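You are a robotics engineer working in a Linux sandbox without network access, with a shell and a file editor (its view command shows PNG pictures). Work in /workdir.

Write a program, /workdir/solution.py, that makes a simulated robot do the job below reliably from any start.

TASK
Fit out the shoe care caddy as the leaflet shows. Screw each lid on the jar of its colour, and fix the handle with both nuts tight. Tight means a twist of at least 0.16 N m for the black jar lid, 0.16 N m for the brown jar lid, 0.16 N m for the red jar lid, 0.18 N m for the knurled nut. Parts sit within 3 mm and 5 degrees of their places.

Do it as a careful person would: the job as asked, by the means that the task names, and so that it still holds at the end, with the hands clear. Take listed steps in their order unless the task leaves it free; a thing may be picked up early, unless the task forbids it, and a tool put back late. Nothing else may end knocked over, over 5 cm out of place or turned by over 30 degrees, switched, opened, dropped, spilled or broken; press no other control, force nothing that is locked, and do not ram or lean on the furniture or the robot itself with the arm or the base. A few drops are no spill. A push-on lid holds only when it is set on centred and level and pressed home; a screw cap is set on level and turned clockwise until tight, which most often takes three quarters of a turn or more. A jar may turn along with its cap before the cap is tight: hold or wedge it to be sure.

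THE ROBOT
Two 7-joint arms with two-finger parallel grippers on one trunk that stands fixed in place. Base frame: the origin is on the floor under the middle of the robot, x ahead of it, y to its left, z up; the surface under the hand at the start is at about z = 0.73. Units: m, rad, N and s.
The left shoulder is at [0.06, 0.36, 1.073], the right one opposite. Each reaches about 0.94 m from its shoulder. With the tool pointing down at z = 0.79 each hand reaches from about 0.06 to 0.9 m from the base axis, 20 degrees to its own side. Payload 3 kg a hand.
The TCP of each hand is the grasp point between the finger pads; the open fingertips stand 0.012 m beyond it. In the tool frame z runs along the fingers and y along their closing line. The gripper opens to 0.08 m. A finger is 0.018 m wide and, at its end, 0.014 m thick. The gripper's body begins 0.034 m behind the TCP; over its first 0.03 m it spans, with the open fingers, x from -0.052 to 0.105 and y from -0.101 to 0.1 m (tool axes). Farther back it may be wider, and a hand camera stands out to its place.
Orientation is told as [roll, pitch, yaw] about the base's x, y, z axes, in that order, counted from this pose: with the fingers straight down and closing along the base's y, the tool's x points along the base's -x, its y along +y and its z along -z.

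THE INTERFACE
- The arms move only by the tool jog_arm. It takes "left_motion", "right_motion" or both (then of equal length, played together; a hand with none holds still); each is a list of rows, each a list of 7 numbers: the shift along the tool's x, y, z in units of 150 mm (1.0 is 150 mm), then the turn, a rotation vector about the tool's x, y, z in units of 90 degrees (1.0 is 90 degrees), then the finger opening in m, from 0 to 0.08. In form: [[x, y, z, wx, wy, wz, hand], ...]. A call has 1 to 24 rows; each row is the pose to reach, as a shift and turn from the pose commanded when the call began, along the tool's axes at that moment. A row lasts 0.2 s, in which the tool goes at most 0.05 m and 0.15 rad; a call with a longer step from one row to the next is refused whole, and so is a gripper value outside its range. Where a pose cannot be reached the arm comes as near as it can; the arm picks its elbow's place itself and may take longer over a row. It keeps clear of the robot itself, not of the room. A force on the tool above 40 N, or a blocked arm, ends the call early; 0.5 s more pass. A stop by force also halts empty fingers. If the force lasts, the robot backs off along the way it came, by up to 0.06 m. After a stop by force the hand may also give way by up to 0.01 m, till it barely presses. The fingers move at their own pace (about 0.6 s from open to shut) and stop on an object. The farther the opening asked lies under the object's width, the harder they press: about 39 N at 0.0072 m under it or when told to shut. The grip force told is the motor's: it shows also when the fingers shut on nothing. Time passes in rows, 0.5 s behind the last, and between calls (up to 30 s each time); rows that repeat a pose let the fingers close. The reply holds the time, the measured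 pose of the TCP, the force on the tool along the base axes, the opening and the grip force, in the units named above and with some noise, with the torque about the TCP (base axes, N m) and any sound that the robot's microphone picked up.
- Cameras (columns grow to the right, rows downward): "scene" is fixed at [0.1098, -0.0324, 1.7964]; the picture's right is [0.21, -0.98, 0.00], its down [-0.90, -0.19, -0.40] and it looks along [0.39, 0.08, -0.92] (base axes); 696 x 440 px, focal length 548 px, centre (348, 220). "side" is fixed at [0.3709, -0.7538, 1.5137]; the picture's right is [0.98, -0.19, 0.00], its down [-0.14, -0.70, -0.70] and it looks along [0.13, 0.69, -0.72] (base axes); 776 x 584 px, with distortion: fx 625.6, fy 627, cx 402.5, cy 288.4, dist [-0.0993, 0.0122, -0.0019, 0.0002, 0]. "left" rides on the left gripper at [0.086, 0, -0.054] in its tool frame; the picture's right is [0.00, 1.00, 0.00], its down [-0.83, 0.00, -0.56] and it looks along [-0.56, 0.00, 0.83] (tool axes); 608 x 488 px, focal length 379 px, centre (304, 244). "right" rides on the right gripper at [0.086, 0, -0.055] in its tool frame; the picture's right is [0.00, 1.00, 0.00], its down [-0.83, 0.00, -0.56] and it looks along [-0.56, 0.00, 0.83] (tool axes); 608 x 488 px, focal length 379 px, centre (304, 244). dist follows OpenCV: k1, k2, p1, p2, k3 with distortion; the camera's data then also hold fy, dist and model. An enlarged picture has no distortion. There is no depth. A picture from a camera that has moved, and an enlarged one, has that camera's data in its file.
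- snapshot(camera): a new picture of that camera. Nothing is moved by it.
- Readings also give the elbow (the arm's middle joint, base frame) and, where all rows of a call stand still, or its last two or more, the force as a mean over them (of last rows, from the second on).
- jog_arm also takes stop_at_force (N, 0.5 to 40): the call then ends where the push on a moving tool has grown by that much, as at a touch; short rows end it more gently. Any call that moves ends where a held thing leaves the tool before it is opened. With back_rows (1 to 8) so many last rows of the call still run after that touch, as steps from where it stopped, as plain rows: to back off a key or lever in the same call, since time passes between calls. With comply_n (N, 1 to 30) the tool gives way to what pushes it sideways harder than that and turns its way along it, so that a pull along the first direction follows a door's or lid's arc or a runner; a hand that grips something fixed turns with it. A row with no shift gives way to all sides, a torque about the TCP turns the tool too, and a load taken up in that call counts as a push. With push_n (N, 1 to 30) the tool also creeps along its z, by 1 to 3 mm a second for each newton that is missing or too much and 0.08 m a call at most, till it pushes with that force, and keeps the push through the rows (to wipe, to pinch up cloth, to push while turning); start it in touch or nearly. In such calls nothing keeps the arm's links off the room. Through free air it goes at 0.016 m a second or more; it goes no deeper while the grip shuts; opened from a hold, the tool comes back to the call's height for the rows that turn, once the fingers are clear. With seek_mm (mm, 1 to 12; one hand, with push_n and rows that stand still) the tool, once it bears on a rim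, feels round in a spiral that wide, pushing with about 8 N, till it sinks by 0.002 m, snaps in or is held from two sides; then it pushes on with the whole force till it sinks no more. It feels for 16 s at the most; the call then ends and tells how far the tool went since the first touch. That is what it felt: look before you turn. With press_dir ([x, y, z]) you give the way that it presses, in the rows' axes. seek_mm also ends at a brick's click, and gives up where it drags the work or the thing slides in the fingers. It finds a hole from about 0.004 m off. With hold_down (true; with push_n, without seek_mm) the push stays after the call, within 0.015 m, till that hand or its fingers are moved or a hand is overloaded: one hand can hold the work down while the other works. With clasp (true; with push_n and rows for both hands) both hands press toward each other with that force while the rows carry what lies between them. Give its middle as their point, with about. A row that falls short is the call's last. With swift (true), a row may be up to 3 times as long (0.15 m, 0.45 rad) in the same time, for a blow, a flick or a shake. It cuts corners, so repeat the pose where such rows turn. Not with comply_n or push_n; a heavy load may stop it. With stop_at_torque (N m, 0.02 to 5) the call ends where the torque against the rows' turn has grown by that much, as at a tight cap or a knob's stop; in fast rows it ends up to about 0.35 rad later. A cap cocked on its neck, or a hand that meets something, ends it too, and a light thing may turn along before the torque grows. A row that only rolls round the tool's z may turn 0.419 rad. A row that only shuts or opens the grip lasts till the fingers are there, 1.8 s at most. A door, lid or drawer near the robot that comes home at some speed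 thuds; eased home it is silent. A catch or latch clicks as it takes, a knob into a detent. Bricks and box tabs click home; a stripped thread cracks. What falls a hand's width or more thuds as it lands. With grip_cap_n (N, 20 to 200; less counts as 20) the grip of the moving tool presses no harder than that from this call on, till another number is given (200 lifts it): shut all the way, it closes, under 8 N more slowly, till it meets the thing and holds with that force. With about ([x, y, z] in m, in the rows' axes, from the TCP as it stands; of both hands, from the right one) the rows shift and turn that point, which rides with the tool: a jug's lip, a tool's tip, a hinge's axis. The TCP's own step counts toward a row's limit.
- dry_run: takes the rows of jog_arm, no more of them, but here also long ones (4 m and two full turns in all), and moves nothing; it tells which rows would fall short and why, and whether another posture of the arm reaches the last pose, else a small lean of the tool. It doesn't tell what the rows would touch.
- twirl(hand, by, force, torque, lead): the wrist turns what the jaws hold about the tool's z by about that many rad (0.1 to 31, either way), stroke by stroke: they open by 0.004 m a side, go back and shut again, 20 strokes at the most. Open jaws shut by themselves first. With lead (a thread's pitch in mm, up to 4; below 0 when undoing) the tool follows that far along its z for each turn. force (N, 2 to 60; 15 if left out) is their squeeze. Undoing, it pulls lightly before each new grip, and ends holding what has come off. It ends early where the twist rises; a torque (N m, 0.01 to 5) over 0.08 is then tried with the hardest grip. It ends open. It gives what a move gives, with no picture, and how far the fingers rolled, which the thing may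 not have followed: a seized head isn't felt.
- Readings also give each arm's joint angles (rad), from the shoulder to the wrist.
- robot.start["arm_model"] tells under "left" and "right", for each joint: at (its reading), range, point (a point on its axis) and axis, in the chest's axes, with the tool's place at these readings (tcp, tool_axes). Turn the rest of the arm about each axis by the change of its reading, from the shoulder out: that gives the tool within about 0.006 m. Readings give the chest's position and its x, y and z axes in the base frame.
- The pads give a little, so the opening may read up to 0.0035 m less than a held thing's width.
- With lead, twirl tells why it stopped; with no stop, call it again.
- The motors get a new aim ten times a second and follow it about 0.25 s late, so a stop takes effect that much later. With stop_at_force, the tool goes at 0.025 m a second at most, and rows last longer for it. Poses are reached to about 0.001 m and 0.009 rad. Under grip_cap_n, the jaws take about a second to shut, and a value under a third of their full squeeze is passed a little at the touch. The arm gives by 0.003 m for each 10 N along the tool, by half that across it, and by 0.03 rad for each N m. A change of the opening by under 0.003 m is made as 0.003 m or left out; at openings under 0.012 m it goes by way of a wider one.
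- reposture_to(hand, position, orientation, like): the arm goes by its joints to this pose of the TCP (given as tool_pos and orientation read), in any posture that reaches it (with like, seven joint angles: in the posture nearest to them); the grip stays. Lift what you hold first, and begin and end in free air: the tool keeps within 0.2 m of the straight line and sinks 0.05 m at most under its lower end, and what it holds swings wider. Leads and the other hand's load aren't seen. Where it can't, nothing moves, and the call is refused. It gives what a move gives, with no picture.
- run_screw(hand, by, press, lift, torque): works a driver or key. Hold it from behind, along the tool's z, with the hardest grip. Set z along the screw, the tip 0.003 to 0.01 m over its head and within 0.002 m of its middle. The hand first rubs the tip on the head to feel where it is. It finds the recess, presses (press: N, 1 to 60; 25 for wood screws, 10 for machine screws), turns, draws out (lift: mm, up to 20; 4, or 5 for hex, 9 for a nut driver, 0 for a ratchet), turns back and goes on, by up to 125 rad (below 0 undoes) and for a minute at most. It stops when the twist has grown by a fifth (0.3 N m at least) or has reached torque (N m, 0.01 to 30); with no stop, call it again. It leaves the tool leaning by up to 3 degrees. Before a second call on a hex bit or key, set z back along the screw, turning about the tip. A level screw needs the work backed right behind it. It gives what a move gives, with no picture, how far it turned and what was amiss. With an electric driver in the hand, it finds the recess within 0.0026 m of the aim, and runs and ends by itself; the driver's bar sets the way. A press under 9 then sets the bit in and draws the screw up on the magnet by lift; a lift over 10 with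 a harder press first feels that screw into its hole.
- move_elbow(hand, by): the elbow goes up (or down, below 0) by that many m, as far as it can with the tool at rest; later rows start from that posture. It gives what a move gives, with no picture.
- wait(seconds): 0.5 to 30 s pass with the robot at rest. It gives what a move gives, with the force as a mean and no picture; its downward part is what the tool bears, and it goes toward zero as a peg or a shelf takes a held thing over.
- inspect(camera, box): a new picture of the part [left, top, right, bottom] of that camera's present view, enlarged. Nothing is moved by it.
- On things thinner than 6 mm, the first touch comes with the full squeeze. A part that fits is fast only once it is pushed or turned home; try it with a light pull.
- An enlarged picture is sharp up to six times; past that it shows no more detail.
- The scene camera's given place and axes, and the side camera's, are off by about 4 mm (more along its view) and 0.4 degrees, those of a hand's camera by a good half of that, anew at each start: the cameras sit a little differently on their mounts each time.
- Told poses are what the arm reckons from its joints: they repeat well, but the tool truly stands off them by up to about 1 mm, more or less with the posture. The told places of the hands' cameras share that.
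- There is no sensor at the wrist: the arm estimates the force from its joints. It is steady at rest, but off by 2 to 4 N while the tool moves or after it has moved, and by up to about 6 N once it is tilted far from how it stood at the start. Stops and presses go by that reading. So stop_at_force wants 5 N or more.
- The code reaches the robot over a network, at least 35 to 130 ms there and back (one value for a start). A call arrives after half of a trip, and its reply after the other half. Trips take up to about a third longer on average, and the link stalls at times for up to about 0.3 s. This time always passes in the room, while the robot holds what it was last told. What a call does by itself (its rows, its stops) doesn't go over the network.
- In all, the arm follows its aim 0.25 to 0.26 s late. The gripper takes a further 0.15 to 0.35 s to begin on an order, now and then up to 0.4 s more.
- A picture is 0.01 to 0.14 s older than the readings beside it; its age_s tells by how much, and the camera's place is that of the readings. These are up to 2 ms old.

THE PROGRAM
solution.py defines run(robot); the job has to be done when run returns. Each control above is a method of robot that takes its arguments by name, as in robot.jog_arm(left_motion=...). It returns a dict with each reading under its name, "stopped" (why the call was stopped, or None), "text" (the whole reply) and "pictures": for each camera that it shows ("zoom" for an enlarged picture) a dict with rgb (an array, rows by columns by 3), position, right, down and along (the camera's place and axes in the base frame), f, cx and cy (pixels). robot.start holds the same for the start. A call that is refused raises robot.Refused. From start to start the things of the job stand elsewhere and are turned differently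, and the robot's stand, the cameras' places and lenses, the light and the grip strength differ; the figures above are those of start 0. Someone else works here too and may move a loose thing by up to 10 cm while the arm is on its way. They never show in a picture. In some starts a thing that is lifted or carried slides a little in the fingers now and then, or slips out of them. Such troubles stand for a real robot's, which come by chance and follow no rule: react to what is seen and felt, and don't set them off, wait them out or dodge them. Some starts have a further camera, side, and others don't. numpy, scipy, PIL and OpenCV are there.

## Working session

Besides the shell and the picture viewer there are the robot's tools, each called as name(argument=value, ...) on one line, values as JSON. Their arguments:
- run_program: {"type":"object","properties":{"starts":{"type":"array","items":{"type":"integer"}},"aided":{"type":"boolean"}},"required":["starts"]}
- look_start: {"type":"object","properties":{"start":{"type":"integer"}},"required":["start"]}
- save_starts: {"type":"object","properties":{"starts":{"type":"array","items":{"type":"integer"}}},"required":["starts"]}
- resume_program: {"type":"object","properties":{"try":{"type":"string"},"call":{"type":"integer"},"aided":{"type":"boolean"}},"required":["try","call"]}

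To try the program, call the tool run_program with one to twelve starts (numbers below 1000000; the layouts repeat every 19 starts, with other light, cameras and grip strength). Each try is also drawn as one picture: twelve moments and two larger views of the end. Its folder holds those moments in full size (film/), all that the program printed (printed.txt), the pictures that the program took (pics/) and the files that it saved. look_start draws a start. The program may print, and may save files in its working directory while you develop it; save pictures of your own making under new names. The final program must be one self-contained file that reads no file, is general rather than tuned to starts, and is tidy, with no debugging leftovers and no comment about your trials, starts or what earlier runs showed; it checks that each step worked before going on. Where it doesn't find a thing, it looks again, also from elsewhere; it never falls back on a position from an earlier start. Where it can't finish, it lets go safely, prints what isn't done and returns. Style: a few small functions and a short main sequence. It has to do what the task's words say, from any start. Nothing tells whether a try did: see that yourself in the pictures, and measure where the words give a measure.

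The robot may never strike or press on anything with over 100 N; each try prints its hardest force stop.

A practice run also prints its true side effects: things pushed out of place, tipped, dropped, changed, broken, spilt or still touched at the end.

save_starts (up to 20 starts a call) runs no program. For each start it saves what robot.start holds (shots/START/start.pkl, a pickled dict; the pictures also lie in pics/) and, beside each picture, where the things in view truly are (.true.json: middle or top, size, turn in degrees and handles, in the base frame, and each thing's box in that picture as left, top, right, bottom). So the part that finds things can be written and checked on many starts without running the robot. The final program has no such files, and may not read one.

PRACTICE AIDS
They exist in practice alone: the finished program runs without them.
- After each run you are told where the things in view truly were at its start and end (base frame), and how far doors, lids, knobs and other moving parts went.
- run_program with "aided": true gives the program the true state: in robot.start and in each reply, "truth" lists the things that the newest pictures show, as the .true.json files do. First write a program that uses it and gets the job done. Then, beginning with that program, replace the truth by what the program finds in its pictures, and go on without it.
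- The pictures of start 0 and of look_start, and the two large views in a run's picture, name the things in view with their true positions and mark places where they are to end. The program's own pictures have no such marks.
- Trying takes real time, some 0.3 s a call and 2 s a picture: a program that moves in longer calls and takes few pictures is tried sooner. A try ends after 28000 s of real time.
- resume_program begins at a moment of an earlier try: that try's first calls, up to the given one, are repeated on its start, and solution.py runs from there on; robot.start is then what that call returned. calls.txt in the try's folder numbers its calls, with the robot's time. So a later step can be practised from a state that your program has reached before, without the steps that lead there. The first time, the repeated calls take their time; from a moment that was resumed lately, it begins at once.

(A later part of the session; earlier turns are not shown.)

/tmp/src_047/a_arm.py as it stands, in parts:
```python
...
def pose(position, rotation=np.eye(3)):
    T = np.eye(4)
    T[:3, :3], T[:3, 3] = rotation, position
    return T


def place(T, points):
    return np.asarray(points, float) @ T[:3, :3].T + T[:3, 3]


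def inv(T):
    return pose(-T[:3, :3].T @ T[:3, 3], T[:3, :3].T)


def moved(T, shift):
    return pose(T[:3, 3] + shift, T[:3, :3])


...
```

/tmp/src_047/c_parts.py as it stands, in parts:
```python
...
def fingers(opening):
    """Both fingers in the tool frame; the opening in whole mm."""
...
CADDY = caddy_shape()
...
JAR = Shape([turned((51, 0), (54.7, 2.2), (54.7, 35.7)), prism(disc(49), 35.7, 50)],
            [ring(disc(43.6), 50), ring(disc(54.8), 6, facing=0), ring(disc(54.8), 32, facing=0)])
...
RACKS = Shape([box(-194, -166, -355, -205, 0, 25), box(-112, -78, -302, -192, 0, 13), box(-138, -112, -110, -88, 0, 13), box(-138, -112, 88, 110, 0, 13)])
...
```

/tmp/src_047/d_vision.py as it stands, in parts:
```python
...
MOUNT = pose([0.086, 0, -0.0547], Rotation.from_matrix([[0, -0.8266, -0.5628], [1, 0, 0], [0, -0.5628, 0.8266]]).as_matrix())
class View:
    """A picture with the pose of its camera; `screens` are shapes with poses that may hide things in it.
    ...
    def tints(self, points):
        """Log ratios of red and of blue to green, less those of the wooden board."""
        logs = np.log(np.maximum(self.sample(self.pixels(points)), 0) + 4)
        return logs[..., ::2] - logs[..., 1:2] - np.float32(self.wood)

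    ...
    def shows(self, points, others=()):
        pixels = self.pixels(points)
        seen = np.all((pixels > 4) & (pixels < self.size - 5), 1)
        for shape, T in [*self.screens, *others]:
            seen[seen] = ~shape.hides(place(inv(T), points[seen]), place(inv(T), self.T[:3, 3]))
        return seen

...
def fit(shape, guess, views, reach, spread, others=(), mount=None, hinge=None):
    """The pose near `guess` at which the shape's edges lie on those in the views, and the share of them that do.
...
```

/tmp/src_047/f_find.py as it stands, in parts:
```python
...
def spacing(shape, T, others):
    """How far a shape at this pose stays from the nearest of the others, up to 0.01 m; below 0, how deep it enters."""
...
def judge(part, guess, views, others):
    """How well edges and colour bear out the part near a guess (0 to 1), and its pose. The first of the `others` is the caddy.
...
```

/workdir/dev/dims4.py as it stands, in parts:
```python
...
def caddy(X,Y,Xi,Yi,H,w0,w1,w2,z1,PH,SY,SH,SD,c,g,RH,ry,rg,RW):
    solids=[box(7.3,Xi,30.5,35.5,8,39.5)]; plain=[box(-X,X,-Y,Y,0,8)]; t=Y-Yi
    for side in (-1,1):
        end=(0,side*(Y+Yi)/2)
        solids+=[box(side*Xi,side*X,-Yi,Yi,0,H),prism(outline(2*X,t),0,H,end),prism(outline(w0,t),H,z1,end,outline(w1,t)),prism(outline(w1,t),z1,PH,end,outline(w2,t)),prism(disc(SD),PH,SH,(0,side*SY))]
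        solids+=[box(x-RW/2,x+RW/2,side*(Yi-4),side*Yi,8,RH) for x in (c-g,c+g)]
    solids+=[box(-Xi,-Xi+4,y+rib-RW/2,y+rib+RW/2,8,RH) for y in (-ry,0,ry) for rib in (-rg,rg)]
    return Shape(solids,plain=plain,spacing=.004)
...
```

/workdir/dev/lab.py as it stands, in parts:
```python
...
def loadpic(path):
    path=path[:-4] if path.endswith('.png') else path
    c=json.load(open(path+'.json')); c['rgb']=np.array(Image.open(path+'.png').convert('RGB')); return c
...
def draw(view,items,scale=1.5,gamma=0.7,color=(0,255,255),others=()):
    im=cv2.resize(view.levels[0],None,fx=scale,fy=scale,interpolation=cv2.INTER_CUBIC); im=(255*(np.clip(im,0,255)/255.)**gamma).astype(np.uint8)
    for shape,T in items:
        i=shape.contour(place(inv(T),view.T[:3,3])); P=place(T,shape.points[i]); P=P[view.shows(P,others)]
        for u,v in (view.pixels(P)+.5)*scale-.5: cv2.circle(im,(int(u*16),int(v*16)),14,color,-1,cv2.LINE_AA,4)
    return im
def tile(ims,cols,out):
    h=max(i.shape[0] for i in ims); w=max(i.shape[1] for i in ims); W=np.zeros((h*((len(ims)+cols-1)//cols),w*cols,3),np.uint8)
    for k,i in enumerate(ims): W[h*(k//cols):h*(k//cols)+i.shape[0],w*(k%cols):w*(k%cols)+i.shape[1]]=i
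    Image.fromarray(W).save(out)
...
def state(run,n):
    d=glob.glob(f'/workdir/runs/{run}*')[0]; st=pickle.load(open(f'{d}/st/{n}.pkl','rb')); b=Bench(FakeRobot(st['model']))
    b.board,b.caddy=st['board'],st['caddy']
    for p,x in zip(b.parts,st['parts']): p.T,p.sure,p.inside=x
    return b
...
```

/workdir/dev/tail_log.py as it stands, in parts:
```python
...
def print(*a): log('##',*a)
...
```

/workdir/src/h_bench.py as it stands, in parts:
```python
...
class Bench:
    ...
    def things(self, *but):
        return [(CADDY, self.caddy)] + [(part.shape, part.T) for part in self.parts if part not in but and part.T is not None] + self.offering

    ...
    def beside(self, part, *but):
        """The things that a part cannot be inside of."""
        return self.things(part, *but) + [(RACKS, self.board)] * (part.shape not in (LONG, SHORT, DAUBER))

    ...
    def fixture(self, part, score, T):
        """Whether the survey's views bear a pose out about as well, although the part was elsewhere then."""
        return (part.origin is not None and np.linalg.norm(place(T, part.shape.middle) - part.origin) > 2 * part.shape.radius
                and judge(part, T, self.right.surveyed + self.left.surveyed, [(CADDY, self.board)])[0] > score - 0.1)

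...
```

```bash
cd /workdir; cat dev/s138b.py dev/lab.py dev/mk.sh dev/tail_log.py; cat dev/sheet.py; awk 'NR>=180 && NR<300' runs/048_start150/calls.txt | awk '{printf "%s:%s:%s ", $1,$2,$4} END{print ""}' | fold -w 220
```

```text
from s138 import *
def two(c):
    ns,g=c; vs=VS(ns); others=b.beside(sponge); maps=[news(v,others) for v in vs]; t=time.time()
    for T in itertools.islice(distinct(sponge,hunt(SPONGE,vs,maps,np.r_[g[:2],.741],.1)),12):
        s,S=judge(sponge,T,vs,others); print(ns[0],f'{s:.2f}',place(S,SPONGE.middle).round(3),S[:3,2].round(2),round(fit(SPONGE,S,vs,.001,(1e-5,1e-5))[1],2),round(spacing(SPONGE,S,others),4))
    guess=pose(np.array(g)-SPONGE.middle); s,T=b.spot(sponge,vs,guess,.1); show(f'{ns[0]} spot',s,T,vs)
    return [draw(v,[(SPONGE,T)],.7) for v in vs]
if __name__=='__main__':
    import multiprocessing as mp
    tile(sum(mp.Pool(2).map(two,[((618,621,624,627,631),(.64,-.228,.762)),((836,839,842,845,848),(.366,-.036,.778))],1),[]),5,'/tmp/p.png')
import glob, json, pickle, os, sys, time
from PIL import Image
for _f in sorted(glob.glob('/workdir/src/*.py')): exec(compile(open(_f).read(),_f,'exec'))
np.set_printoptions(precision=4,suppress=True,linewidth=170)
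def loadpic(path):
    path=path[:-4] if path.endswith('.png') else path
    c=json.load(open(path+'.json')); c['rgb']=np.array(Image.open(path+'.png').convert('RGB')); return c
def survey(s):
    d=glob.glob(f'/workdir/runs/0*_start{s}/survey.pkl')
    if not d: return None
    log=pickle.load(open(d[0],'rb'))
    for l in log: l[2]['rgb']=cv2.imdecode(l[2]['rgb'],1)
    return log
def draw(view,items,scale=1.5,gamma=0.7,color=(0,255,255),others=()):
    im=cv2.resize(view.levels[0],None,fx=scale,fy=scale,interpolation=cv2.INTER_CUBIC); im=(255*(np.clip(im,0,255)/255.)**gamma).astype(np.uint8)
    for shape,T in items:
        i=shape.contour(place(inv(T),view.T[:3,3])); P=place(T,shape.points[i]); P=P[view.shows(P,others)]
        for u,v in (view.pixels(P)+.5)*scale-.5: cv2.circle(im,(int(u*16),int(v*16)),14,color,-1,cv2.LINE_AA,4)
    return im
def tile(ims,cols,out):
    h=max(i.shape[0] for i in ims); w=max(i.shape[1] for i in ims); W=np.zeros((h*((len(ims)+cols-1)//cols),w*cols,3),np.uint8)
    for k,i in enumerate(ims): W[h*(k//cols):h*(k//cols)+i.shape[0],w*(k%cols):w*(k%cols)+i.shape[1]]=i
    Image.fromarray(W).save(out)
def calibrated(s):
    """views of a survey with corrections, caddy pose, truth"""
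    f=f'/workdir/dev/cache_{s}.pkl'; log=survey(s)
    if not log: return None
    if not os.path.exists(f):
        ld=[t for t in log[0][-1] if t['name']=='long divider'][0]['centre']; out={}
        for side in ('right','left'):
            vs=[View(l[2],screens=[(fingers(80),l[3])]) for l in log if l[0]==side and l[1]=='caddy']
            T,sh=fit(CADDY,pose([ld[0]+.127,ld[1],.741]),vs,.003,(.01,.01,.004,.004,.004,.03),mount=(.002,.004)); assert sh>.75
            out[side]=(inv(vs[0].told)@vs[0].T,T)
        pickle.dump(out,open(f,'wb'))
    out=pickle.load(open(f,'rb')); vs=[]
    for l in log:
        v=View(l[2],out[l[0]][0],[(fingers(80),l[3])]); v.side,v.tag=l[0],l[1]; vs.append(v)
    return vs,out['right'][1],log[0][-1]
def unpack(d,board):
    v=View.__new__(View); v.told,v.T,v.f,v.centre,v.wood=d['told'],d['T'],d['f'],d['centre'],d['wood']
    im=cv2.imdecode(d['jpg'],1).astype(np.float32); v.levels=[im]; v.size=np.array(im.shape[1::-1]); v.former=None
    v.screens=[(fingers(abs(d['op'])),d['fing']),(RACKS,board)]; return v
class FakeRobot:
    def __init__(s,model):
        s.start=pickle.load(open('/workdir/shots/0/start.pkl','rb')); s.start['arm_model']=model
def state(run,n):
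    d=glob.glob(f'/workdir/runs/{run}*')[0]; st=pickle.load(open(f'{d}/st/{n}.pkl','rb')); b=Bench(FakeRobot(st['model']))
    b.board,b.caddy=st['board'],st['caddy']
    for p,x in zip(b.parts,st['parts']): p.T,p.sure,p.inside=x
    return b
def viewsets(run,board):
    d=glob.glob(f'/workdir/runs/{run}*')[0]; out={}
    for f in sorted(glob.glob(d+'/st/views_*.pkl'),key=lambda f:int(f.split('_')[-1][:-4])):
        at,vs=pickle.load(open(f,'rb')); out[int(f.split('_')[-1][:-4])]=(at,[unpack(v,board) for v in vs])
    return out
#!/bin/bash
cd /workdir; cat src/*.py $(for t in "$@"; do echo dev/tail_$t.py; done) > solution.py; python3 -m py_compile solution.py && echo ok


# ---- dev logging
import pickle, time, os, traceback, builtins
np.set_printoptions(precision=4,suppress=True,linewidth=220)
_LOG=open('log.txt','w'); _B=[None]; _N=[0]
def log(*a): builtins.print(*a,file=_LOG,flush=True)
def print(*a): log('##',*a)
def err(A,B): return np.r_[(A[:3,3]-B[:3,3])*1000,turn_of(A[:3,:3]@B[:3,:3].T)*1000].round(1)
_NAMES={id(v):k for k,v in list(globals().items()) if isinstance(v,Shape)}
_Q=[0]; _fit=fit
def fit(shape,guess,views,reach,*a,**k):
    T,sh=_fit(shape,guess,views,reach,*a,**k)
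    if not _Q[0]: log(f'   fit {_NAMES[id(shape)]} n={len(views)} r={reach*1000:.0f} share={sh:.2f}',err(T,guess))
    return T,sh
_locate=locate
def locate(part,sweep,others,*a):
    _Q[0]+=1; t=time.process_time(); r=_locate(part,sweep,others,*a); _Q[0]-=1
    log(f'  locate {part.name} {r[0]:.2f}',r[1] is not None and (place(inv(_B[0].board)@r[1],part.shape.middle)*1000).round(),r[1] is not None and r[1][:3,2].round(2),f'{time.process_time()-t:.0f}s'); return r
_route=route
def route(bench,part):
    t=time.process_time(); w,d=_route(bench,part); Z=pose(bench.board[:3,3],DOWN)
    log(f'== {part.name} {w.hand and w.hand.side} {d} cost={w.cost:.1f}',*([f'hold={w.hold.cost:.2f} w={w.hold.width} take',err(w.take,Z).round(),'put',w.put is not None and err(w.put,Z).round()] if w.hand else []),f'{time.process_time()-t:.0f}s'); return w,d
class _Robot:
    def __init__(s,r): s.r=r; s.start=r.start; s.Refused=r.Refused
    def __getattr__(s,k):
        def call(**a):
            _N[0]+=1
            try: r=getattr(s.r,k)(**a)
            except s.Refused as e: log('  REFUSED',k,e); raise
            if k=='snapshot': log(f' #{_N[0]} look {a["camera"]}'); return r
            h=a.get('hand') or ('left' if 'left_motion' in a else 'right'); opts={x:y for x,y in a.items() if x in('push_n','stop_at_force','by','seek_mm')}
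            snd=[l for l in r['text'].split('\n') if l.startswith(('sound','heard','micro'))]
            log(f' #{_N[0]} {k[:5]} {h[0]} t={r["clock"]:.0f}',(np.array(r[h+'_tool_pos'])*1000).round(1),np.round(r[h+'_orientation'],2),'F',np.round(r[h+'_force']).astype(int),*(['Tz',r[h+'_wrist_torque'][2]] if 'stop_at_torque' in a or k=='twirl' else []),f'op={r[h+"_opening"]*1000:.1f}',opts or '',(r['stopped'] or '')[:110],*snd)
            return r
        return call
_init=Bench.__init__
def _newinit(self,robot): _init(self,robot); _B[0]=self; self.reviewed=False
Bench.__init__=_newinit
def _save():
    b=_B[0]; os.makedirs('st',exist_ok=True)
    pickle.dump(dict(board=b.board,caddy=b.caddy,hands=[(h.correction,h.wood) for h in b.hands],parts=[(p.T,p.sure,p.inside) for p in b.parts],model=b.robot.start['arm_model']),open(f'st/{_N[0]}.pkl','wb'))
_fit_in=fit_in
def fit_in(bench,part):
    if part.inside and RESUME and not bench.reviewed: return
    _save(); log(f'STATE {_N[0]} {part.name}'); _fit_in(bench,part)
RESUME=open('/workdir/dev/resume.txt').read().strip() if os.path.exists('/workdir/dev/resume.txt') else ''
_run=run
def run(robot):
    t=time.time()
    if RESUME:
        st=pickle.load(open(f'/workdir/runs/{RESUME}','rb')); robot.start.setdefault('arm_model',st['model']); _N[0]=int(os.path.basename(RESUME)[:-4])
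        def survey(b):
            b.board,b.caddy=st['board'],st['caddy']
            for h,(c,w) in zip(b.hands,st['hands']): h.correction,h.wood=c,w; h.jaws=min(round(h.opening,3),.08)
            for p,x in zip(b.parts,st['parts']): p.T,p.sure,p.inside=x
            st0=pickle.load(open(f'/workdir/runs/{os.path.dirname(RESUME)}/'+min((f for f in os.listdir(f'/workdir/runs/{os.path.dirname(RESUME)}') if f[0].isdigit() and int(f[:-4])>=70),key=lambda f:int(f[:-4])),'rb'))
            for p,x in zip(b.parts,st0['parts']):
                if x[0] is not None and p.T is not None and np.abs(x[0]-p.T).max()>.02: p.origin=place(x[0],p.shape.middle)
            import glob; fs=sorted(glob.glob(f'/workdir/runs/{os.path.dirname(RESUME)}/views_*.pkl'),key=lambda f:int(f.split('_')[-1][:-4]))[:4]
            for k,f in enumerate(fs): b.hands[k//2].surveyed+=[_unpack(d,b.board) for d in pickle.load(open(f,'rb'))[1]]
        Bench.survey=survey
    try: _run(_Robot(robot))
    except Exception: log(traceback.format_exc()); builtins.print(traceback.format_exc()[-600:])
    _LOG.close(); L=[l[3:].strip() for l in open('log.txt') if l.startswith('##')]
    builtins.print(f'{time.time()-t:.0f}s;',' | '.join(l.replace(' mm and ','/').replace(' degrees off its place','')[:90] for l in L))
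_gaze=gaze
def gaze(b,h,p):
    r=_gaze(b,h,p); log(f'   height {r*1000:.1f}'); return r

def _pack(v): return dict(told=v.told,T=v.T,f=v.f,centre=v.centre,wood=v.wood,jpg=cv2.imencode('.jpg',v.levels[0].clip(0,255).astype(np.uint8),[cv2.IMWRITE_JPEG_QUALITY,97])[1],fing=v.screens[0][1],op=round(2000*v.screens[0][0].solids[0].corners[:,1].max()/-1))
_look_at=Bench.look_at
def _new_look_at(self,x,y,d,hand=None):
    vs=_look_at(self,x,y,d,hand); _save(); pickle.dump(((x,y,d),[_pack(v) for v in vs]),open(f'st/views_{_N[0]}.pkl','wb')); return vs
Bench.look_at=_new_look_at
_cal=Bench.calibrate
def _new_cal(self,hand):
    vs=_cal(self,hand); os.makedirs('st',exist_ok=True); pickle.dump((None,[_pack(v) for v in vs]),open(f'st/views_{_N[0]}.pkl','wb')); return vs
Bench.calibrate=_new_cal
_nudge=nudge
def nudge(b,p):
    s,w=b.miss(p); print('nudge',(s*1000).round(1),np.degrees(w).round(1)); _nudge(b,p)
_review=Bench.review
def _new_review(self):
    log('REVIEW'); _review(self); self.reviewed=True
    for p in self.parts:
        if p.inside: log('   review',p.name,(self.miss(p)[0]*1000).round(1),np.degrees(self.miss(p)[1]).round(1))
Bench.review=_new_review
_again=Hand.look_again
def _new_again(self):
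    vs=_again(self); _save(); pickle.dump(('again',[_pack(v) for v in vs]),open(f'st/views_{_N[0]}.pkl','wb')); return vs
Hand.look_again=_new_again
_spot=Bench.spot
def _new_spot(self,part,views,guess,reach,*but):
    _Q[0]+=1; t=time.process_time(); r=_spot(self,part,views,guess,reach,*but); _Q[0]-=1
    log(f'  spot {part.name} guess',(self.on_board(part,guess)*1000).round(),f'reach {reach:.2f} but',[p.name for p in but],f'-> {r[0]:.2f}',(place(inv(self.board)@r[1],part.shape.middle)*1000).round(),(self.board[:3,:3].T@r[1][:3,:3])[2].round(2),f'{time.process_time()-t:.0f}s'); return r
Bench.spot=_new_spot
_strayed=Bench.strayed
def _new_strayed(self,*a):
    _Q[0]+=1; r=_strayed(self,*a); _Q[0]-=1; return r
Bench.strayed=_new_strayed
_arch=arch
def arch(b,h,p,goal):
    path=_arch(b,h,p,goal); log('   arch z',np.array([place(T@h.held,p.shape.cloud)[:,2].min()-b.board[2,3] for T in path[::4]]).round(3)*1000); return path
def _unpack(d,board):
    v=View.__new__(View); v.told,v.T,v.f,v.centre,v.wood=d['told'],d['T'],d['f'],d['centre'],d['wood']
    im=cv2.imdecode(d['jpg'],1).astype(np.float32); v.levels=[im]; v.size=np.array(im.shape[1::-1]); v.former=None
    v.screens=[(fingers(abs(d['op'])),d['fing']),(RACKS,board)]; return v
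import sys
from PIL import Image, ImageDraw
def sheet(files, out, cols=2, scale=1.0):
    ims=[Image.open(f).convert('RGB') for f in files]
    w=max(i.width for i in ims); h=max(i.height for i in ims)
    W=Image.new('RGB',(w*cols,h*((len(ims)+cols-1)//cols)))
    for k,i in enumerate(ims):
        W.paste(i,(w*(k%cols),h*(k//cols)))
        ImageDraw.Draw(W).text((w*(k%cols)+3,h*(k//cols)+3),'/'.join(files[k].split('/')[-3:]),fill=(0,255,255))
    if scale!=1: W=W.resize((int(W.width*scale),int(W.height*scale)),Image.LANCZOS)
    W.save(out)
if __name__=='__main__':
    sheet(sys.argv[4:], sys.argv[1], int(sys.argv[2]), float(sys.argv[3]))
180:282.7:jog_arm 181:282.8:snapshot 182:284.6:jog_arm 183:286.0:jog_arm 184:287.4:jog_arm 185:289.0:jog_arm 186:292.0:jog_arm 187:293.0:jog_arm 188:296.8:reposture_to 189:297.8:jog_arm 190:297.9:snapshot 191:300.6:repos
ture_to 192:301.6:jog_arm 193:301.8:snapshot 194:304.4:reposture_to 195:305.6:jog_arm 196:305.7:snapshot 197:308.2:reposture_to 198:309.2:jog_arm 199:309.3:snapshot 200:311.6:reposture_to 201:312.6:jog_arm 202:312.7:snap
shot 203:344.0:jog_arm 204:346.1:reposture_to 205:347.5:jog_arm 206:347.6:snapshot 207:348.9:jog_arm 208:348.9:snapshot 209:352.4:jog_arm 210:354.0:jog_arm 211:354.1:snapshot 212:360.3:jog_arm 213:365.7:jog_arm 214:367.3
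:jog_arm 215:367.4:snapshot 216:368.6:jog_arm 217:368.7:snapshot 218:371.5:jog_arm 219:373.4:jog_arm 220:374.8:jog_arm 221:374.9:snapshot 222:376.3:jog_arm 223:376.4:snapshot 224:378.1:jog_arm 225:379.5:jog_arm 226:381.1
:jog_arm 227:384.1:jog_arm 228:385.4:jog_arm 229:388.3:reposture_to 230:389.3:jog_arm 231:389.4:snapshot 232:392.1:reposture_to 233:393.1:jog_arm 234:393.2:snapshot 235:395.1:reposture_to 236:396.1:jog_arm 237:396.2:snap
shot 238:398.8:reposture_to 239:399.8:jog_arm 240:399.9:snapshot 241:402.1:reposture_to 242:403.1:jog_arm 243:403.2:snapshot 244:416.2:jog_arm 245:421.6:reposture_to 246:422.6:jog_arm 247:422.8:snapshot 248:425.0:repostu
re_to 249:426.0:jog_arm 250:426.1:snapshot 251:428.4:reposture_to 252:429.4:jog_arm 253:429.5:snapshot 254:432.1:reposture_to 255:433.1:jog_arm 256:433.2:snapshot 257:435.5:reposture_to 258:436.5:jog_arm 259:436.6:snapsh
ot 260:441.8:reposture_to 261:442.8:jog_arm 262:442.9:snapshot 263:445.5:reposture_to 264:446.5:jog_arm 265:446.6:snapshot 266:448.1:reposture_to 267:449.1:jog_arm 268:449.2:snapshot 269:452.0:reposture_to 270:453.0:jog_
arm 271:453.1:snapshot 272:455.3:reposture_to 273:456.3:jog_arm 274:456.4:snapshot 275:487.2:jog_arm 276:491.2:reposture_to 277:492.2:jog_arm 278:493.0:jog_arm 279:497.2:reposture_to 280:498.2:jog_arm 281:498.3:snapshot 
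282:501.0:reposture_to 283:502.0:jog_arm 284:502.1:snapshot 285:505.1:reposture_to 286:506.1:jog_arm 287:506.2:snapshot 288:508.8:reposture_to 289:509.8:jog_arm 290:509.9:snapshot 291:512.2:reposture_to 292:513.2:jog_arm
 293:513.3:snapshot 294:518.5:reposture_to 295:519.5:jog_arm 296:519.6:snapshot 297:522.2:reposture_to 298:523.2:jog_arm 299:523.3:snapshot 
```

```bash
cd /workdir; P=runs/048_start150/pics; python3 dev/sheet.py /tmp/p.png 4 0.62 $P/209_left.png $P/219_left.png $P/225_left.png $P/232_left.png $P/237_left.png $P/239_left.png $P/242_left.png $P/247_left.png $P/249_left.png $P/253_left.png $P/255_left.png $P/264_left.png $P/267_left.png $P/270_left.png $P/273_left.png $P/276_left.png; cat dev/s138.py
```

```text
from lab import *
D='/workdir/runs/046_start138/'
def V(n,corr=np.eye(4),op=80,wood=(0,0)):
    v=View(loadpic(glob.glob(f'{D}pics/{n:03d}_*.png')[0]),corr,wood=wood); v.screens=[(fingers(op),v.told@inv(MOUNT))]; return v
hands={}; sp=(0.01,0.01,0.004,0.002,0.002,0.03); board=pose([.518,.04,.741]); SV={}
for side in ('right','left'):
    nums=sorted(int(os.path.basename(f).split('_')[0]) for f in glob.glob(D+f'pics/*_{side}.png'))[1+(side=='right'):][:10]
    vs=[V(n) for n in nums[:5]]
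    board,sh=fit(CADDY,fit(CADDY,board,vs,.006,sp)[0],vs,.006,sp,mount=(.002,.004)); corr=inv(vs[0].told)@vs[0].T
    pts=place(board,np.mgrid[-0.2:0.1:0.02,-0.38:0.38:0.02,0:1].reshape(3,-1).T)
    wood=np.median(np.vstack([v.tints(pts[v.shows(pts,[(CADDY,board)])]) for v in vs]),0); hands[side]=(corr,wood); SV[side]=nums
def VS(ns):
    out=[]
    for n in ns:
        side=glob.glob(f'{D}pics/{n:03d}_*.png')[0].split('_')[-1][:-4]; v=V(n,hands[side][0],80,hands[side][1]); v.screens.append((RACKS,board)); out.append(v)
    return out
b=state('044_start134',817); b.board=board; b.caddy=moved(board,[.001,0,0])
for k,p in enumerate(b.parts): p.T=b.caddy@p.spot if k<10 else None; p.inside=p.sure=k<10
b.parts[16].T=pose([.335,.041,.741]); sponge=b.parts[10]; b.right.surveyed=VS(SV['right']); b.left.surveyed=VS(SV['left'])
def show(tag,s,T,vs):
    crown=place(T,SPONGE.crown); print(tag,f'{s:.2f}',place(T,SPONGE.middle),T[:3,2].round(2),'low',round(place(T,SPONGE.cloud)[:,2].min(),4),'share',round(fit(SPONGE,T,vs,.001,(1e-5,1e-5))[1],2),'tint',np.median(np.vstack([v.tints(crown) for v in vs]),0),flush=True)
def one(c):
    ns,g=c; vs=VS(ns); guess=pose(np.array(g)-SPONGE.middle,turn(UP*np.radians(136))); t=time.time()
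    s,T=judge(sponge,guess,vs,b.things(sponge)); show(f'{ns[0]} judge',s,T,vs)
    s,T=b.spot(sponge,vs,guess,SPONGE.radius+.06); show(f'{ns[0]} spot {time.time()-t:.0f}s',s,T,vs)
    for ax in ([np.pi,0,0],[np.pi/2,0,0],[0,np.pi/2,0]): show(f'{ns[0]}  flip',*judge(sponge,T@about(SPONGE.middle,ax),vs,b.things(sponge)),vs)
    return [draw(v,[(SPONGE,T)],.7) for v in vs]
if __name__=='__main__':
    import multiprocessing as mp
    tile(sum(mp.Pool(2).map(one,[((618,621,624,627,631),(.64,-.228,.762)),((836,839,842,845,848),(.366,-.036,.778))],1),[]),5,'/tmp/p.png')
```

View /tmp/p.png

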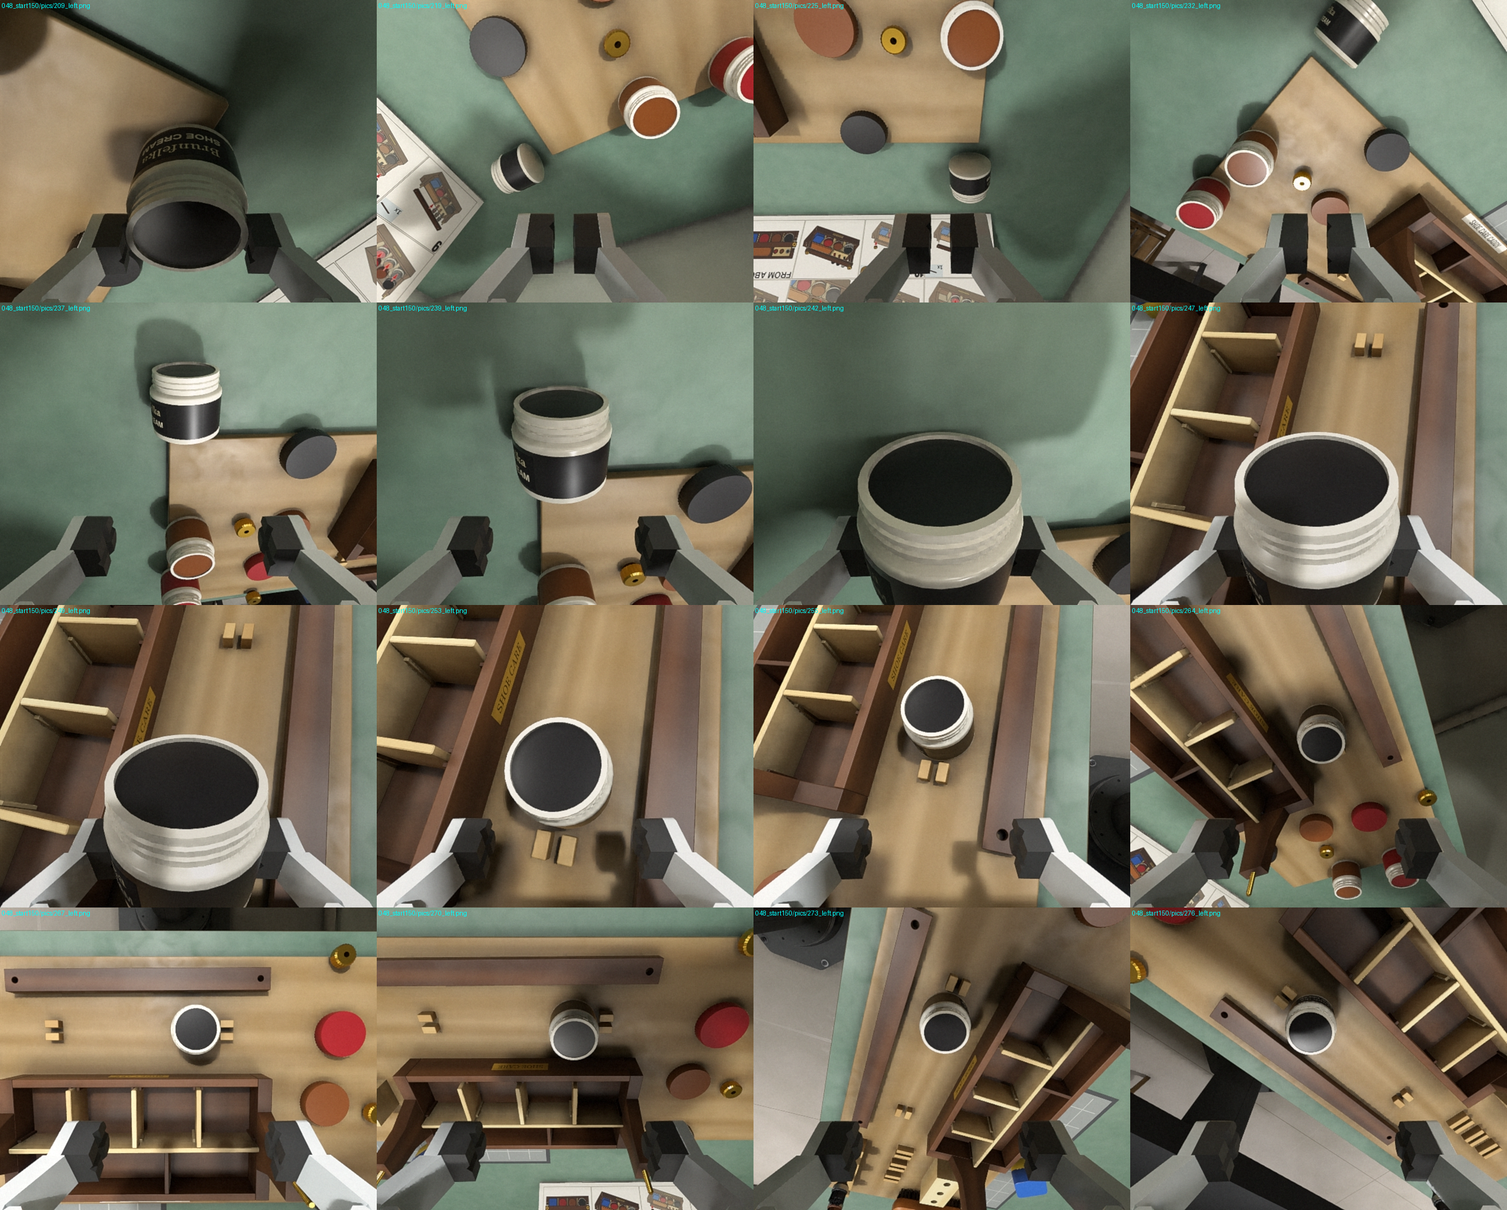

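```bash
cd /workdir/dev; cat > s150.py <<'E'
from lab import *
D='/workdir/runs/048_start150/'
def V(n,corr=np.eye(4),op=80,wood=(0,0)):
    v=View(loadpic(glob.glob(f'{D}pics/{n:03d}_*.png')[0]),corr,wood=wood); v.screens=[(fingers(op),v.told@inv(MOUNT))]; return v
hands={}; sp=(0.01,0.01,0.004,0.002,0.002,0.03); board=pose([.618,-.009,.741]); SV={}
for side in ('right','left'):
    nums=sorted(int(os.path.basename(f).split('_')[0]) for f in glob.glob(D+f'pics/*_{side}.png'))[1+(side=='right'):][:10]
    vs=[V(n) for n in nums[:5]]
    board,sh=fit(CADDY,fit(CADDY,board,vs,.006,sp)[0],vs,.006,sp,mount=(.002,.004)); corr=inv(vs[0].told)@vs[0].T
    pts=place(board,np.mgrid[-0.2:0.1:0.02,-0.38:0.38:0.02,0:1].reshape(3,-1).T)
    wood=np.median(np.vstack([v.tints(pts[v.shows(pts,[(CADDY,board)])]) for v in vs]),0); hands[side]=(corr,wood); SV[side]=nums
def VS(ns,op=80):
    out=[]
    for n in ns:
        side=glob.glob(f'{D}pics/{n:03d}_*.png')[0].split('_')[-1][:-4]; v=V(n,hands[side][0],op,hands[side][1]); v.screens.append((RACKS,board)); out.append(v)
    return out
b=state('044_start134',817); b.board=board; b.caddy=moved(board,[.002,0,0])
for k,p in enumerate(b.parts): p.T=b.caddy@p.spot if k<4 else None; p.inside=p.sure=k<4
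b.parts[16].T=pose([.4345,-.009,.741]); jar=b.parts[4]; b.right.surveyed=VS(SV['right']); b.left.surveyed=VS(SV['left'])
jar.origin=np.array([.721,.339,.766])
if __name__=='__main__':
    print(board)
    vs=VS((264,267,270,273,276)); g=pose([.493,.057,.741])
    T,sh=fit(JAR,g,vs,.004,(.01,.2),b.things(jar)); print('fit',sh,place(inv(board),T[:3,3]),T[:3,2],'rack spacing',spacing(JAR,T,[(RACKS,board)]))
    print('judge',judge(jar,g,vs,b.beside(jar))[0],'without racks',judge(jar,g,vs,b.things(jar))[0],'fixture',b.fixture(jar,.8,T))
    tile([draw(v,[(JAR,T),(RACKS,board)],2.4)[200:800,300:1200] for v in vs[:4]],2,'/tmp/p.png')
E
python3 s150.py; cat ../src/g_plan.py
```

```text
[[ 1.      0.003   0.0003  0.6186]
 [-0.003   1.      0.0003 -0.0086]
 [-0.0003 -0.0003  1.      0.7419]
 [ 0.      0.      0.      1.    ]]
fit 0.838298556004342 [-0.1248  0.0661  0.    ] [-0.0014 -0.0023  1.    ] rack spacing -0.005427177528723959
judge 0.0 without racks 0.8335128634864307 fixture False


# ---------------------------------------------------------------- planning

Way = collections.namedtuple("Way", "cost hand hold take put")
NO_WAY = Way(np.inf, None, None, None, None)


def ranked(bench, poses, opening, obstacles):
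    """The tool poses at which the hand points downwards and is clear, with a cost for leaning and for being near things."""
    clear = [T for T in poses if T[2, 2] < -0.55 and clearance(T, opening, obstacles, 0.001) > 0.0003]
    return sorted(((0.006 / max(clearance(moved(T, UP * 0.008), opening, obstacles, 0.008), 0.0003) + 3 * (1 + T[2, 2])
                    + np.interp(clearance(T, opening, [(ROOM, bench.board)], 0.001), [-0.1, -0.001, 0], [7, 2, 0]), T) for T in clear), key=first)


def effort(hand, T):
    """The posture for a tool pose and what it costs; more on the other hand's side and where the hand has failed before."""
    q, cost = hand.posture(T)
    cost += np.interp(T[1, 3], [0.1, 0.15, 0.24], [0, 0.15, 1.5], right=np.inf) if hand.side == "right" else np.interp(T[1, 3], [-0.3, -0.1], [0.6, 0], left=np.inf)
    return q, cost + sum(np.abs(S - T)[:3, :3].max() < 0.4 and np.abs(S - T)[:3, 3].max() < 0.02 for S in hand.shunned)


def easiest(hand, options, opening, obstacles, like=None):
    """Of ranked poses, the one that suits this hand best and that it can come to from above and from behind.

    With `like`, a tool pose, one is preferred from which the wrist has little to turn."""
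    best, roll = (np.inf, None), None if like is None else hand.posture(like)[0][6]
    for cost, T in options:
        if cost < best[0]:
            q, awkward = effort(hand, T)
            cost += awkward + (0 if roll is None else 0.15 * abs(q[6] - roll))
            ways = [back(T, 0.03), back(T, 0.06), moved(T, UP * 0.03), moved(T, UP * 0.08), back(T, 0.12)]
            if (cost < best[0] and all(clearance(way, opening, obstacles, 0.001) > 0 for way in ways)
                    and all(np.isfinite(hand.posture(way)[1]) for way in (ways[-1], at_least(ways[-1], ALOFT), moved(T, UP * 0.12)))):
                best = cost, T
    return best


def landings(bench, part, goal, hold):
    """Ranked tool poses that put a part so held on the goal; better ones leave it in view, and a lid room to turn."""
    def hidden(T):
        marks = place(T @ inv(hold.T), part.shape.top - 0.055 * UP * (part.shape is DAUBER))
        return np.any([shape.hides(place(inv(S), marks), place(inv(S) @ T, MOUNT[:3, 3])) for shape, S in bench.things(part, part.on)
                       if shape in (CADDY, DAUBER)], 0).mean()

    def cramped(T):
        turned_on = (about(T[:3, 3], UP * angle) @ T for angle in (-0.5, -0.2, 0.2, 0.5) if part.shape is LID)
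        return sum(clearance(other, 0.066, bench.round_lid(part), 0.004) < 0.003 for other in turned_on)

    options = ranked(bench, [goal @ S @ hold.T for S in part.turns], hold.width + 0.006, bench.obstacles(part, part.on))
    return sorted(((cost + 3 * hidden(T) + 2 * cramped(T), T) for cost, T in options), key=first)


def grips(bench, part, hold):
    """Ranked tool poses that give this hold on the part as it lies."""
    return ranked(bench, [part.T @ S @ hold.T for S in part.turns], hold.gape, bench.obstacles(part))


def plan(bench, part):
    """The cheapest way for one hand to take the part straight to its spot."""
    best = NO_WAY
    for hold in sorted(part.holds, key=first):
        takes = grips(bench, part, hold) if hold.cost + 1.5 < best.cost else []
        puts = landings(bench, part, bench.over(part), hold) if takes and hold.cost + takes[0][0] + 0.75 < best.cost else []
        for hand in bench.hands:
            put_cost, put = easiest(hand, puts, hold.width + 0.006, bench.obstacles(part, part.on))
            take_cost, take = easiest(hand, takes if put is not None else [], hold.gape, bench.obstacles(part), put)
            best = min(best, Way(hold.cost + take_cost + put_cost, hand, hold, take, put), key=first)
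    return best


def endings(bench, part, hand):
    """The ways in which a hand that had got the part could put it on its spot, cheapest first."""
    ways = (Way(hold.cost + cost, hand, hold, None, put) for hold in part.holds for cost, put in
            [easiest(hand, landings(bench, part, bench.over(part), hold), hold.width + 0.006, bench.obstacles(part, part.on))])
    return sorted((way for way in ways if way.put is not None), key=first)[:5]


def meetings(bench, giver, other, point):
    """Poses of the giving hand that show a point of its load over the board's front, with both hands pointing inwards.

    `other`, the taking hand's pose, and the point are in the giver's tool frame."""
    apart = unit(UP - other[:3, 2])
    for yaw, roll in itertools.product((0, -0.6, 0.6), np.arange(12) * np.pi / 6):
        R = turn(UP * yaw) @ turn([np.sign(giver.points[0, 1]) * np.pi / 2, 0, 0]) @ turn(UP * roll) @ raised(apart)
        if max(R[2, 2], R[2] @ other[:3, 2]) < 0.1:
            yield 2 + R[2, 2] + R[2] @ other[:3, 2] + abs(yaw) / 2, pose(place(bench.board, [-0.11, 0, 0.25]) - R @ point, R)


def handover(bench, part, giver, held, width, ways):
    """The best of the other hand's `ways` on from the giver's fingers, and the pose at which the giver is to offer the part."""
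    best, fixed = (NO_WAY, None), bench.obstacles(part) + [(ROOM, bench.board)]
    pairs = [(way, held @ S @ way.hold.T) for way in ways for S in part.turns[::1 + len(part.turns) // 20]]
    pairs = [(way.cost + 0.01 / room + other[2, 2], way, other) for way, other in pairs if other[2, 2] < 0.6
             for room in [clearance(other, way.hold.gape, body(np.eye(4), width + 0.007))] if room > 0.003]
    for cost, way, other in sorted(pairs, key=first)[:8]:
        if all(clearance(back(other, away), way.hold.gape, body(back(np.eye(4), gone), width + 0.007)) > 0.002
               for away, gone in ((0.02, 0), (0.05, 0), (0, 0.02), (0, 0.05))):
            for lean, T in meetings(bench, giver, other, place(held, part.shape.middle)):
                total = cost + lean + sum(hand.posture(back(S, away))[1] for hand, S in ((giver, T), (way.hand, T @ other)) for away in (0, 0.12)) / 2
                if total < best[0].cost and min(clearance(T, width, fixed), clearance(T @ other, 0.08, fixed)) > 0.01:
                    best = way._replace(cost=total, take=T @ other), T
    return best


def picks(bench, part):
    """The ways in which a hand can pick the part up at all, cheapest first."""
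    options = [(hold, takes) for hold in part.holds + part.spare for takes in [grips(bench, part, hold)] if takes]
    options = sorted(options, key=lambda option: option[0].cost + option[1][0][0])[:150]
    ways = (Way(hold.cost + cost, hand, hold, take, None) for hold, takes in options for hand in bench.hands
            for cost, take in [easiest(hand, takes, hold.gape, bench.obstacles(part))])
    return sorted((way for way in ways if way.take is not None), key=first)


def plan_handover(bench, part, options):
    """The best of these picks from which the other hand can take the part on to its spot."""
    best = NO_WAY
    for giver, taker in (bench.hands, bench.hands[::-1]):
        ways = endings(bench, part, taker)
        for pick in [pick for pick in options if pick.hand is giver and ways][:40]:
            if pick.cost + ways[0].cost + 3.5 < best.cost:
                onward = handover(bench, part, giver, inv(pick.hold.T), pick.hold.width, ways)[0]
                best = min(best, pick._replace(cost=pick.cost + onward.cost), key=first)
    return best


def cells(points):
    return np.clip((points[:, :2] + [0.2, 0.8]) / 0.002, 0, 799).astype(np.int32)


def relief(bench, part):
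    """Maps of how high things stand, each wider than the last; a loose thing is allowed for everywhere."""
    heights = np.zeros((800, 800), np.float32)
    solids = [place(T, solid.corners) for shape, T in bench.things(part) for solid in shape.solids]
    for corners in sorted(solids, key=lambda corners: corners[:, 2].max()):
        cv2.fillConvexPoly(heights, cv2.convexHull(cells(corners)[:, ::-1].copy()), corners[:, 2].max())
    return [cv2.dilate(np.maximum(heights, bench.board[2, 3] + 0.046), np.ones((size, size))) for size in range(1, 14, 2)]


def arch(bench, hand, part, goal):
    """Tool poses that take the held part to above a tool pose: low, so round tall things rather than over them."""
    maps, direct = relief(bench, part), hand.arc(goal)
    points = np.vstack([place(hand.held, part.shape.cloud), fingers(round(hand.opening * 1000)).cloud, PALM.cloud])

    def lowest(T):
        cloud, heights = place(T, points), maps[min(int(np.linalg.norm((T - goal)[:2, 3]) / 0.008), 6)]
        return T[2, 3] + 0.012 + np.max(heights[tuple(cells(cloud).T)] - cloud[:, 2])

    bulge, paths = np.minimum(2.5 * np.sin(np.linspace(0, np.pi, len(direct))), 1), []
    for aside, twist in itertools.product((0, -0.03, -0.06, -0.09, -0.12, 0.05, 0.1), (0, 0.3, -0.3)):
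        path = [pose(T[:3, 3] + aside * share * bench.board[:3, 0], turn(UP * twist * share) @ T[:3, :3]) for T, share in zip(direct, bulge)]
        need = [lowest(T) for T in path]
        need[0], need[-1] = max(need[0], hand.T[2, 3]), max(need[-1], goal[2, 3])
        need = [min(max(need[:k + 2]), max(need[max(k - 1, 0):])) for k in range(len(path))]
        outside = np.mean([max(-0.14 - bench.on_board(part, T @ hand.held)[0], 0) for T in path])
        paths.append((max(need) + np.mean(need) + 0.4 * abs(aside) + 0.05 * abs(twist) + 2 * outside,
                      [moved(T, UP * (height - T[2, 3])) for T, height in zip(path, need)]))
    return next(path for _, path in sorted(paths, key=first) if path is paths[0][1]
                or all(hand.posture(T)[1] < 2 and clearance(T, 0.08, [(ROOM, bench.board)]) > 0 for T in path[3:-3:3]))


def free_spots(bench, part, R=np.eye(3)):
    """Poses on the board at which the part, turned by R, has room: in front, or away from the edge if it rolls easily."""
    middle = [(0.25, 0), (-0.25, 0)] * (part.shape is DAUBER)
    for y, x in [*middle, *itertools.product((0, 0.055, -0.055, 0.17, -0.17, 0.25, 0.33), (-0.125, -0.188))]:
        T = bench.board @ pose([x, y, 0]) @ resting(part.shape, R)
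        if spacing(part.shape, T, bench.obstacles(part)[2:]) > 0.008:
            yield T


def flat_spots(bench, part):
    """Free poses at which the part rests on the side that is lowest now, those first at which it lies along the board."""
    axis = np.argmax(np.abs(part.T[2, :3]))
    turns = [turn(UP * yaw) @ raised(np.eye(3)[axis] * np.sign(part.T[2, axis])) for yaw in np.arange(4) * np.pi / 2]
    return (T for R in sorted(turns, key=lambda R: np.ptp(part.shape.cloud @ R[0])) for T in free_spots(bench, part, R))


def footings(part, held):
    """Turns at which a part so held can be let go to land on its foot, with a cost for tilt, for lean and for lying across the board."""
    turns = [(lean, downward(yaw, lean) @ held[:3, :3]) for yaw in np.arange(8) * np.pi / 4 for lean in np.arange(-2, 7) * 0.15]
    return sorted(((4 * max(tilt(R) - 0.15, 0) + abs(lean) + 20 * (part.sides < 5) * np.ptp(part.shape.cloud @ R[0]), R) for lean, R in turns
                   if tilt(R) < 0.85 and part.shape not in (LONG, SHORT, DAUBER)), key=first)


def standing_spots(bench, part, held):
    return (T for _, R in footings(part, held) for T in free_spots(bench, part, R))


def roomier(bench, part):
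    """A short level shift, of those that are free for the part and not towards the table's edge, that gives room to take it."""
    obstacles = bench.obstacles(part)
    poses = [(T, hold.gape) for hold in part.spare for S in part.turns for T in [part.T @ S @ hold.T] if T[2, 2] < -0.92 and abs(T[2, 1]) < 0.3]
    poses = [(T, gape) for T, gape in poses if clearance(T, gape, obstacles[:2], 0.001) > 0]

    def free(shift):
        return (bench.on_board(part, moved(part.T, shift))[0] > min(bench.on_board(part, part.T)[0] - 0.001, -0.17)
                and all(spacing(part.shape, moved(part.T, share * shift + UP * 0.003), obstacles) > -0.001 for share in (0.3, 0.6, 1)))

    def room(shift):
        gaps = sorted(max(clearance(moved(T, shift), gape, obstacles[2:], 0.005), 0) for T, gape in poses[::1 + len(poses) // 100])
        return sum(gaps[-5:]) + 0.3 * spacing(part.shape, moved(part.T, shift), obstacles[2:]) - 0.08 * np.linalg.norm(shift)

    shifts = (bench.board[:3, :3] @ [x, y, 0] / 1000 for x in (0, -8, 8, -18, 18, -30, 30, -60, 60) for y in (0, -12, 12, -30, 30, -60, 60) if x or y)
    return max(filter(free, shifts), key=room, default=None)


def route(bench, part):
    """A way for the part and what follows the take.

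    That is to "insert" it, to "stand" it where it can be taken better, to "pass" it to the other hand, or to "lay" it in a free place."""
    way = plan(bench, part)
    if way.hand:
        return way, "insert"
    options = picks(bench, part)
    stands = [(way.cost + cost, way) for way in options for cost, _ in footings(part, inv(way.hold.T))[:1]]
    if stands:
        return min(stands, key=first)[1], "stand"
    way = plan_handover(bench, part, options)
    return (way, "pass") if way.hand else ((options + [NO_WAY])[0], "lay")
```

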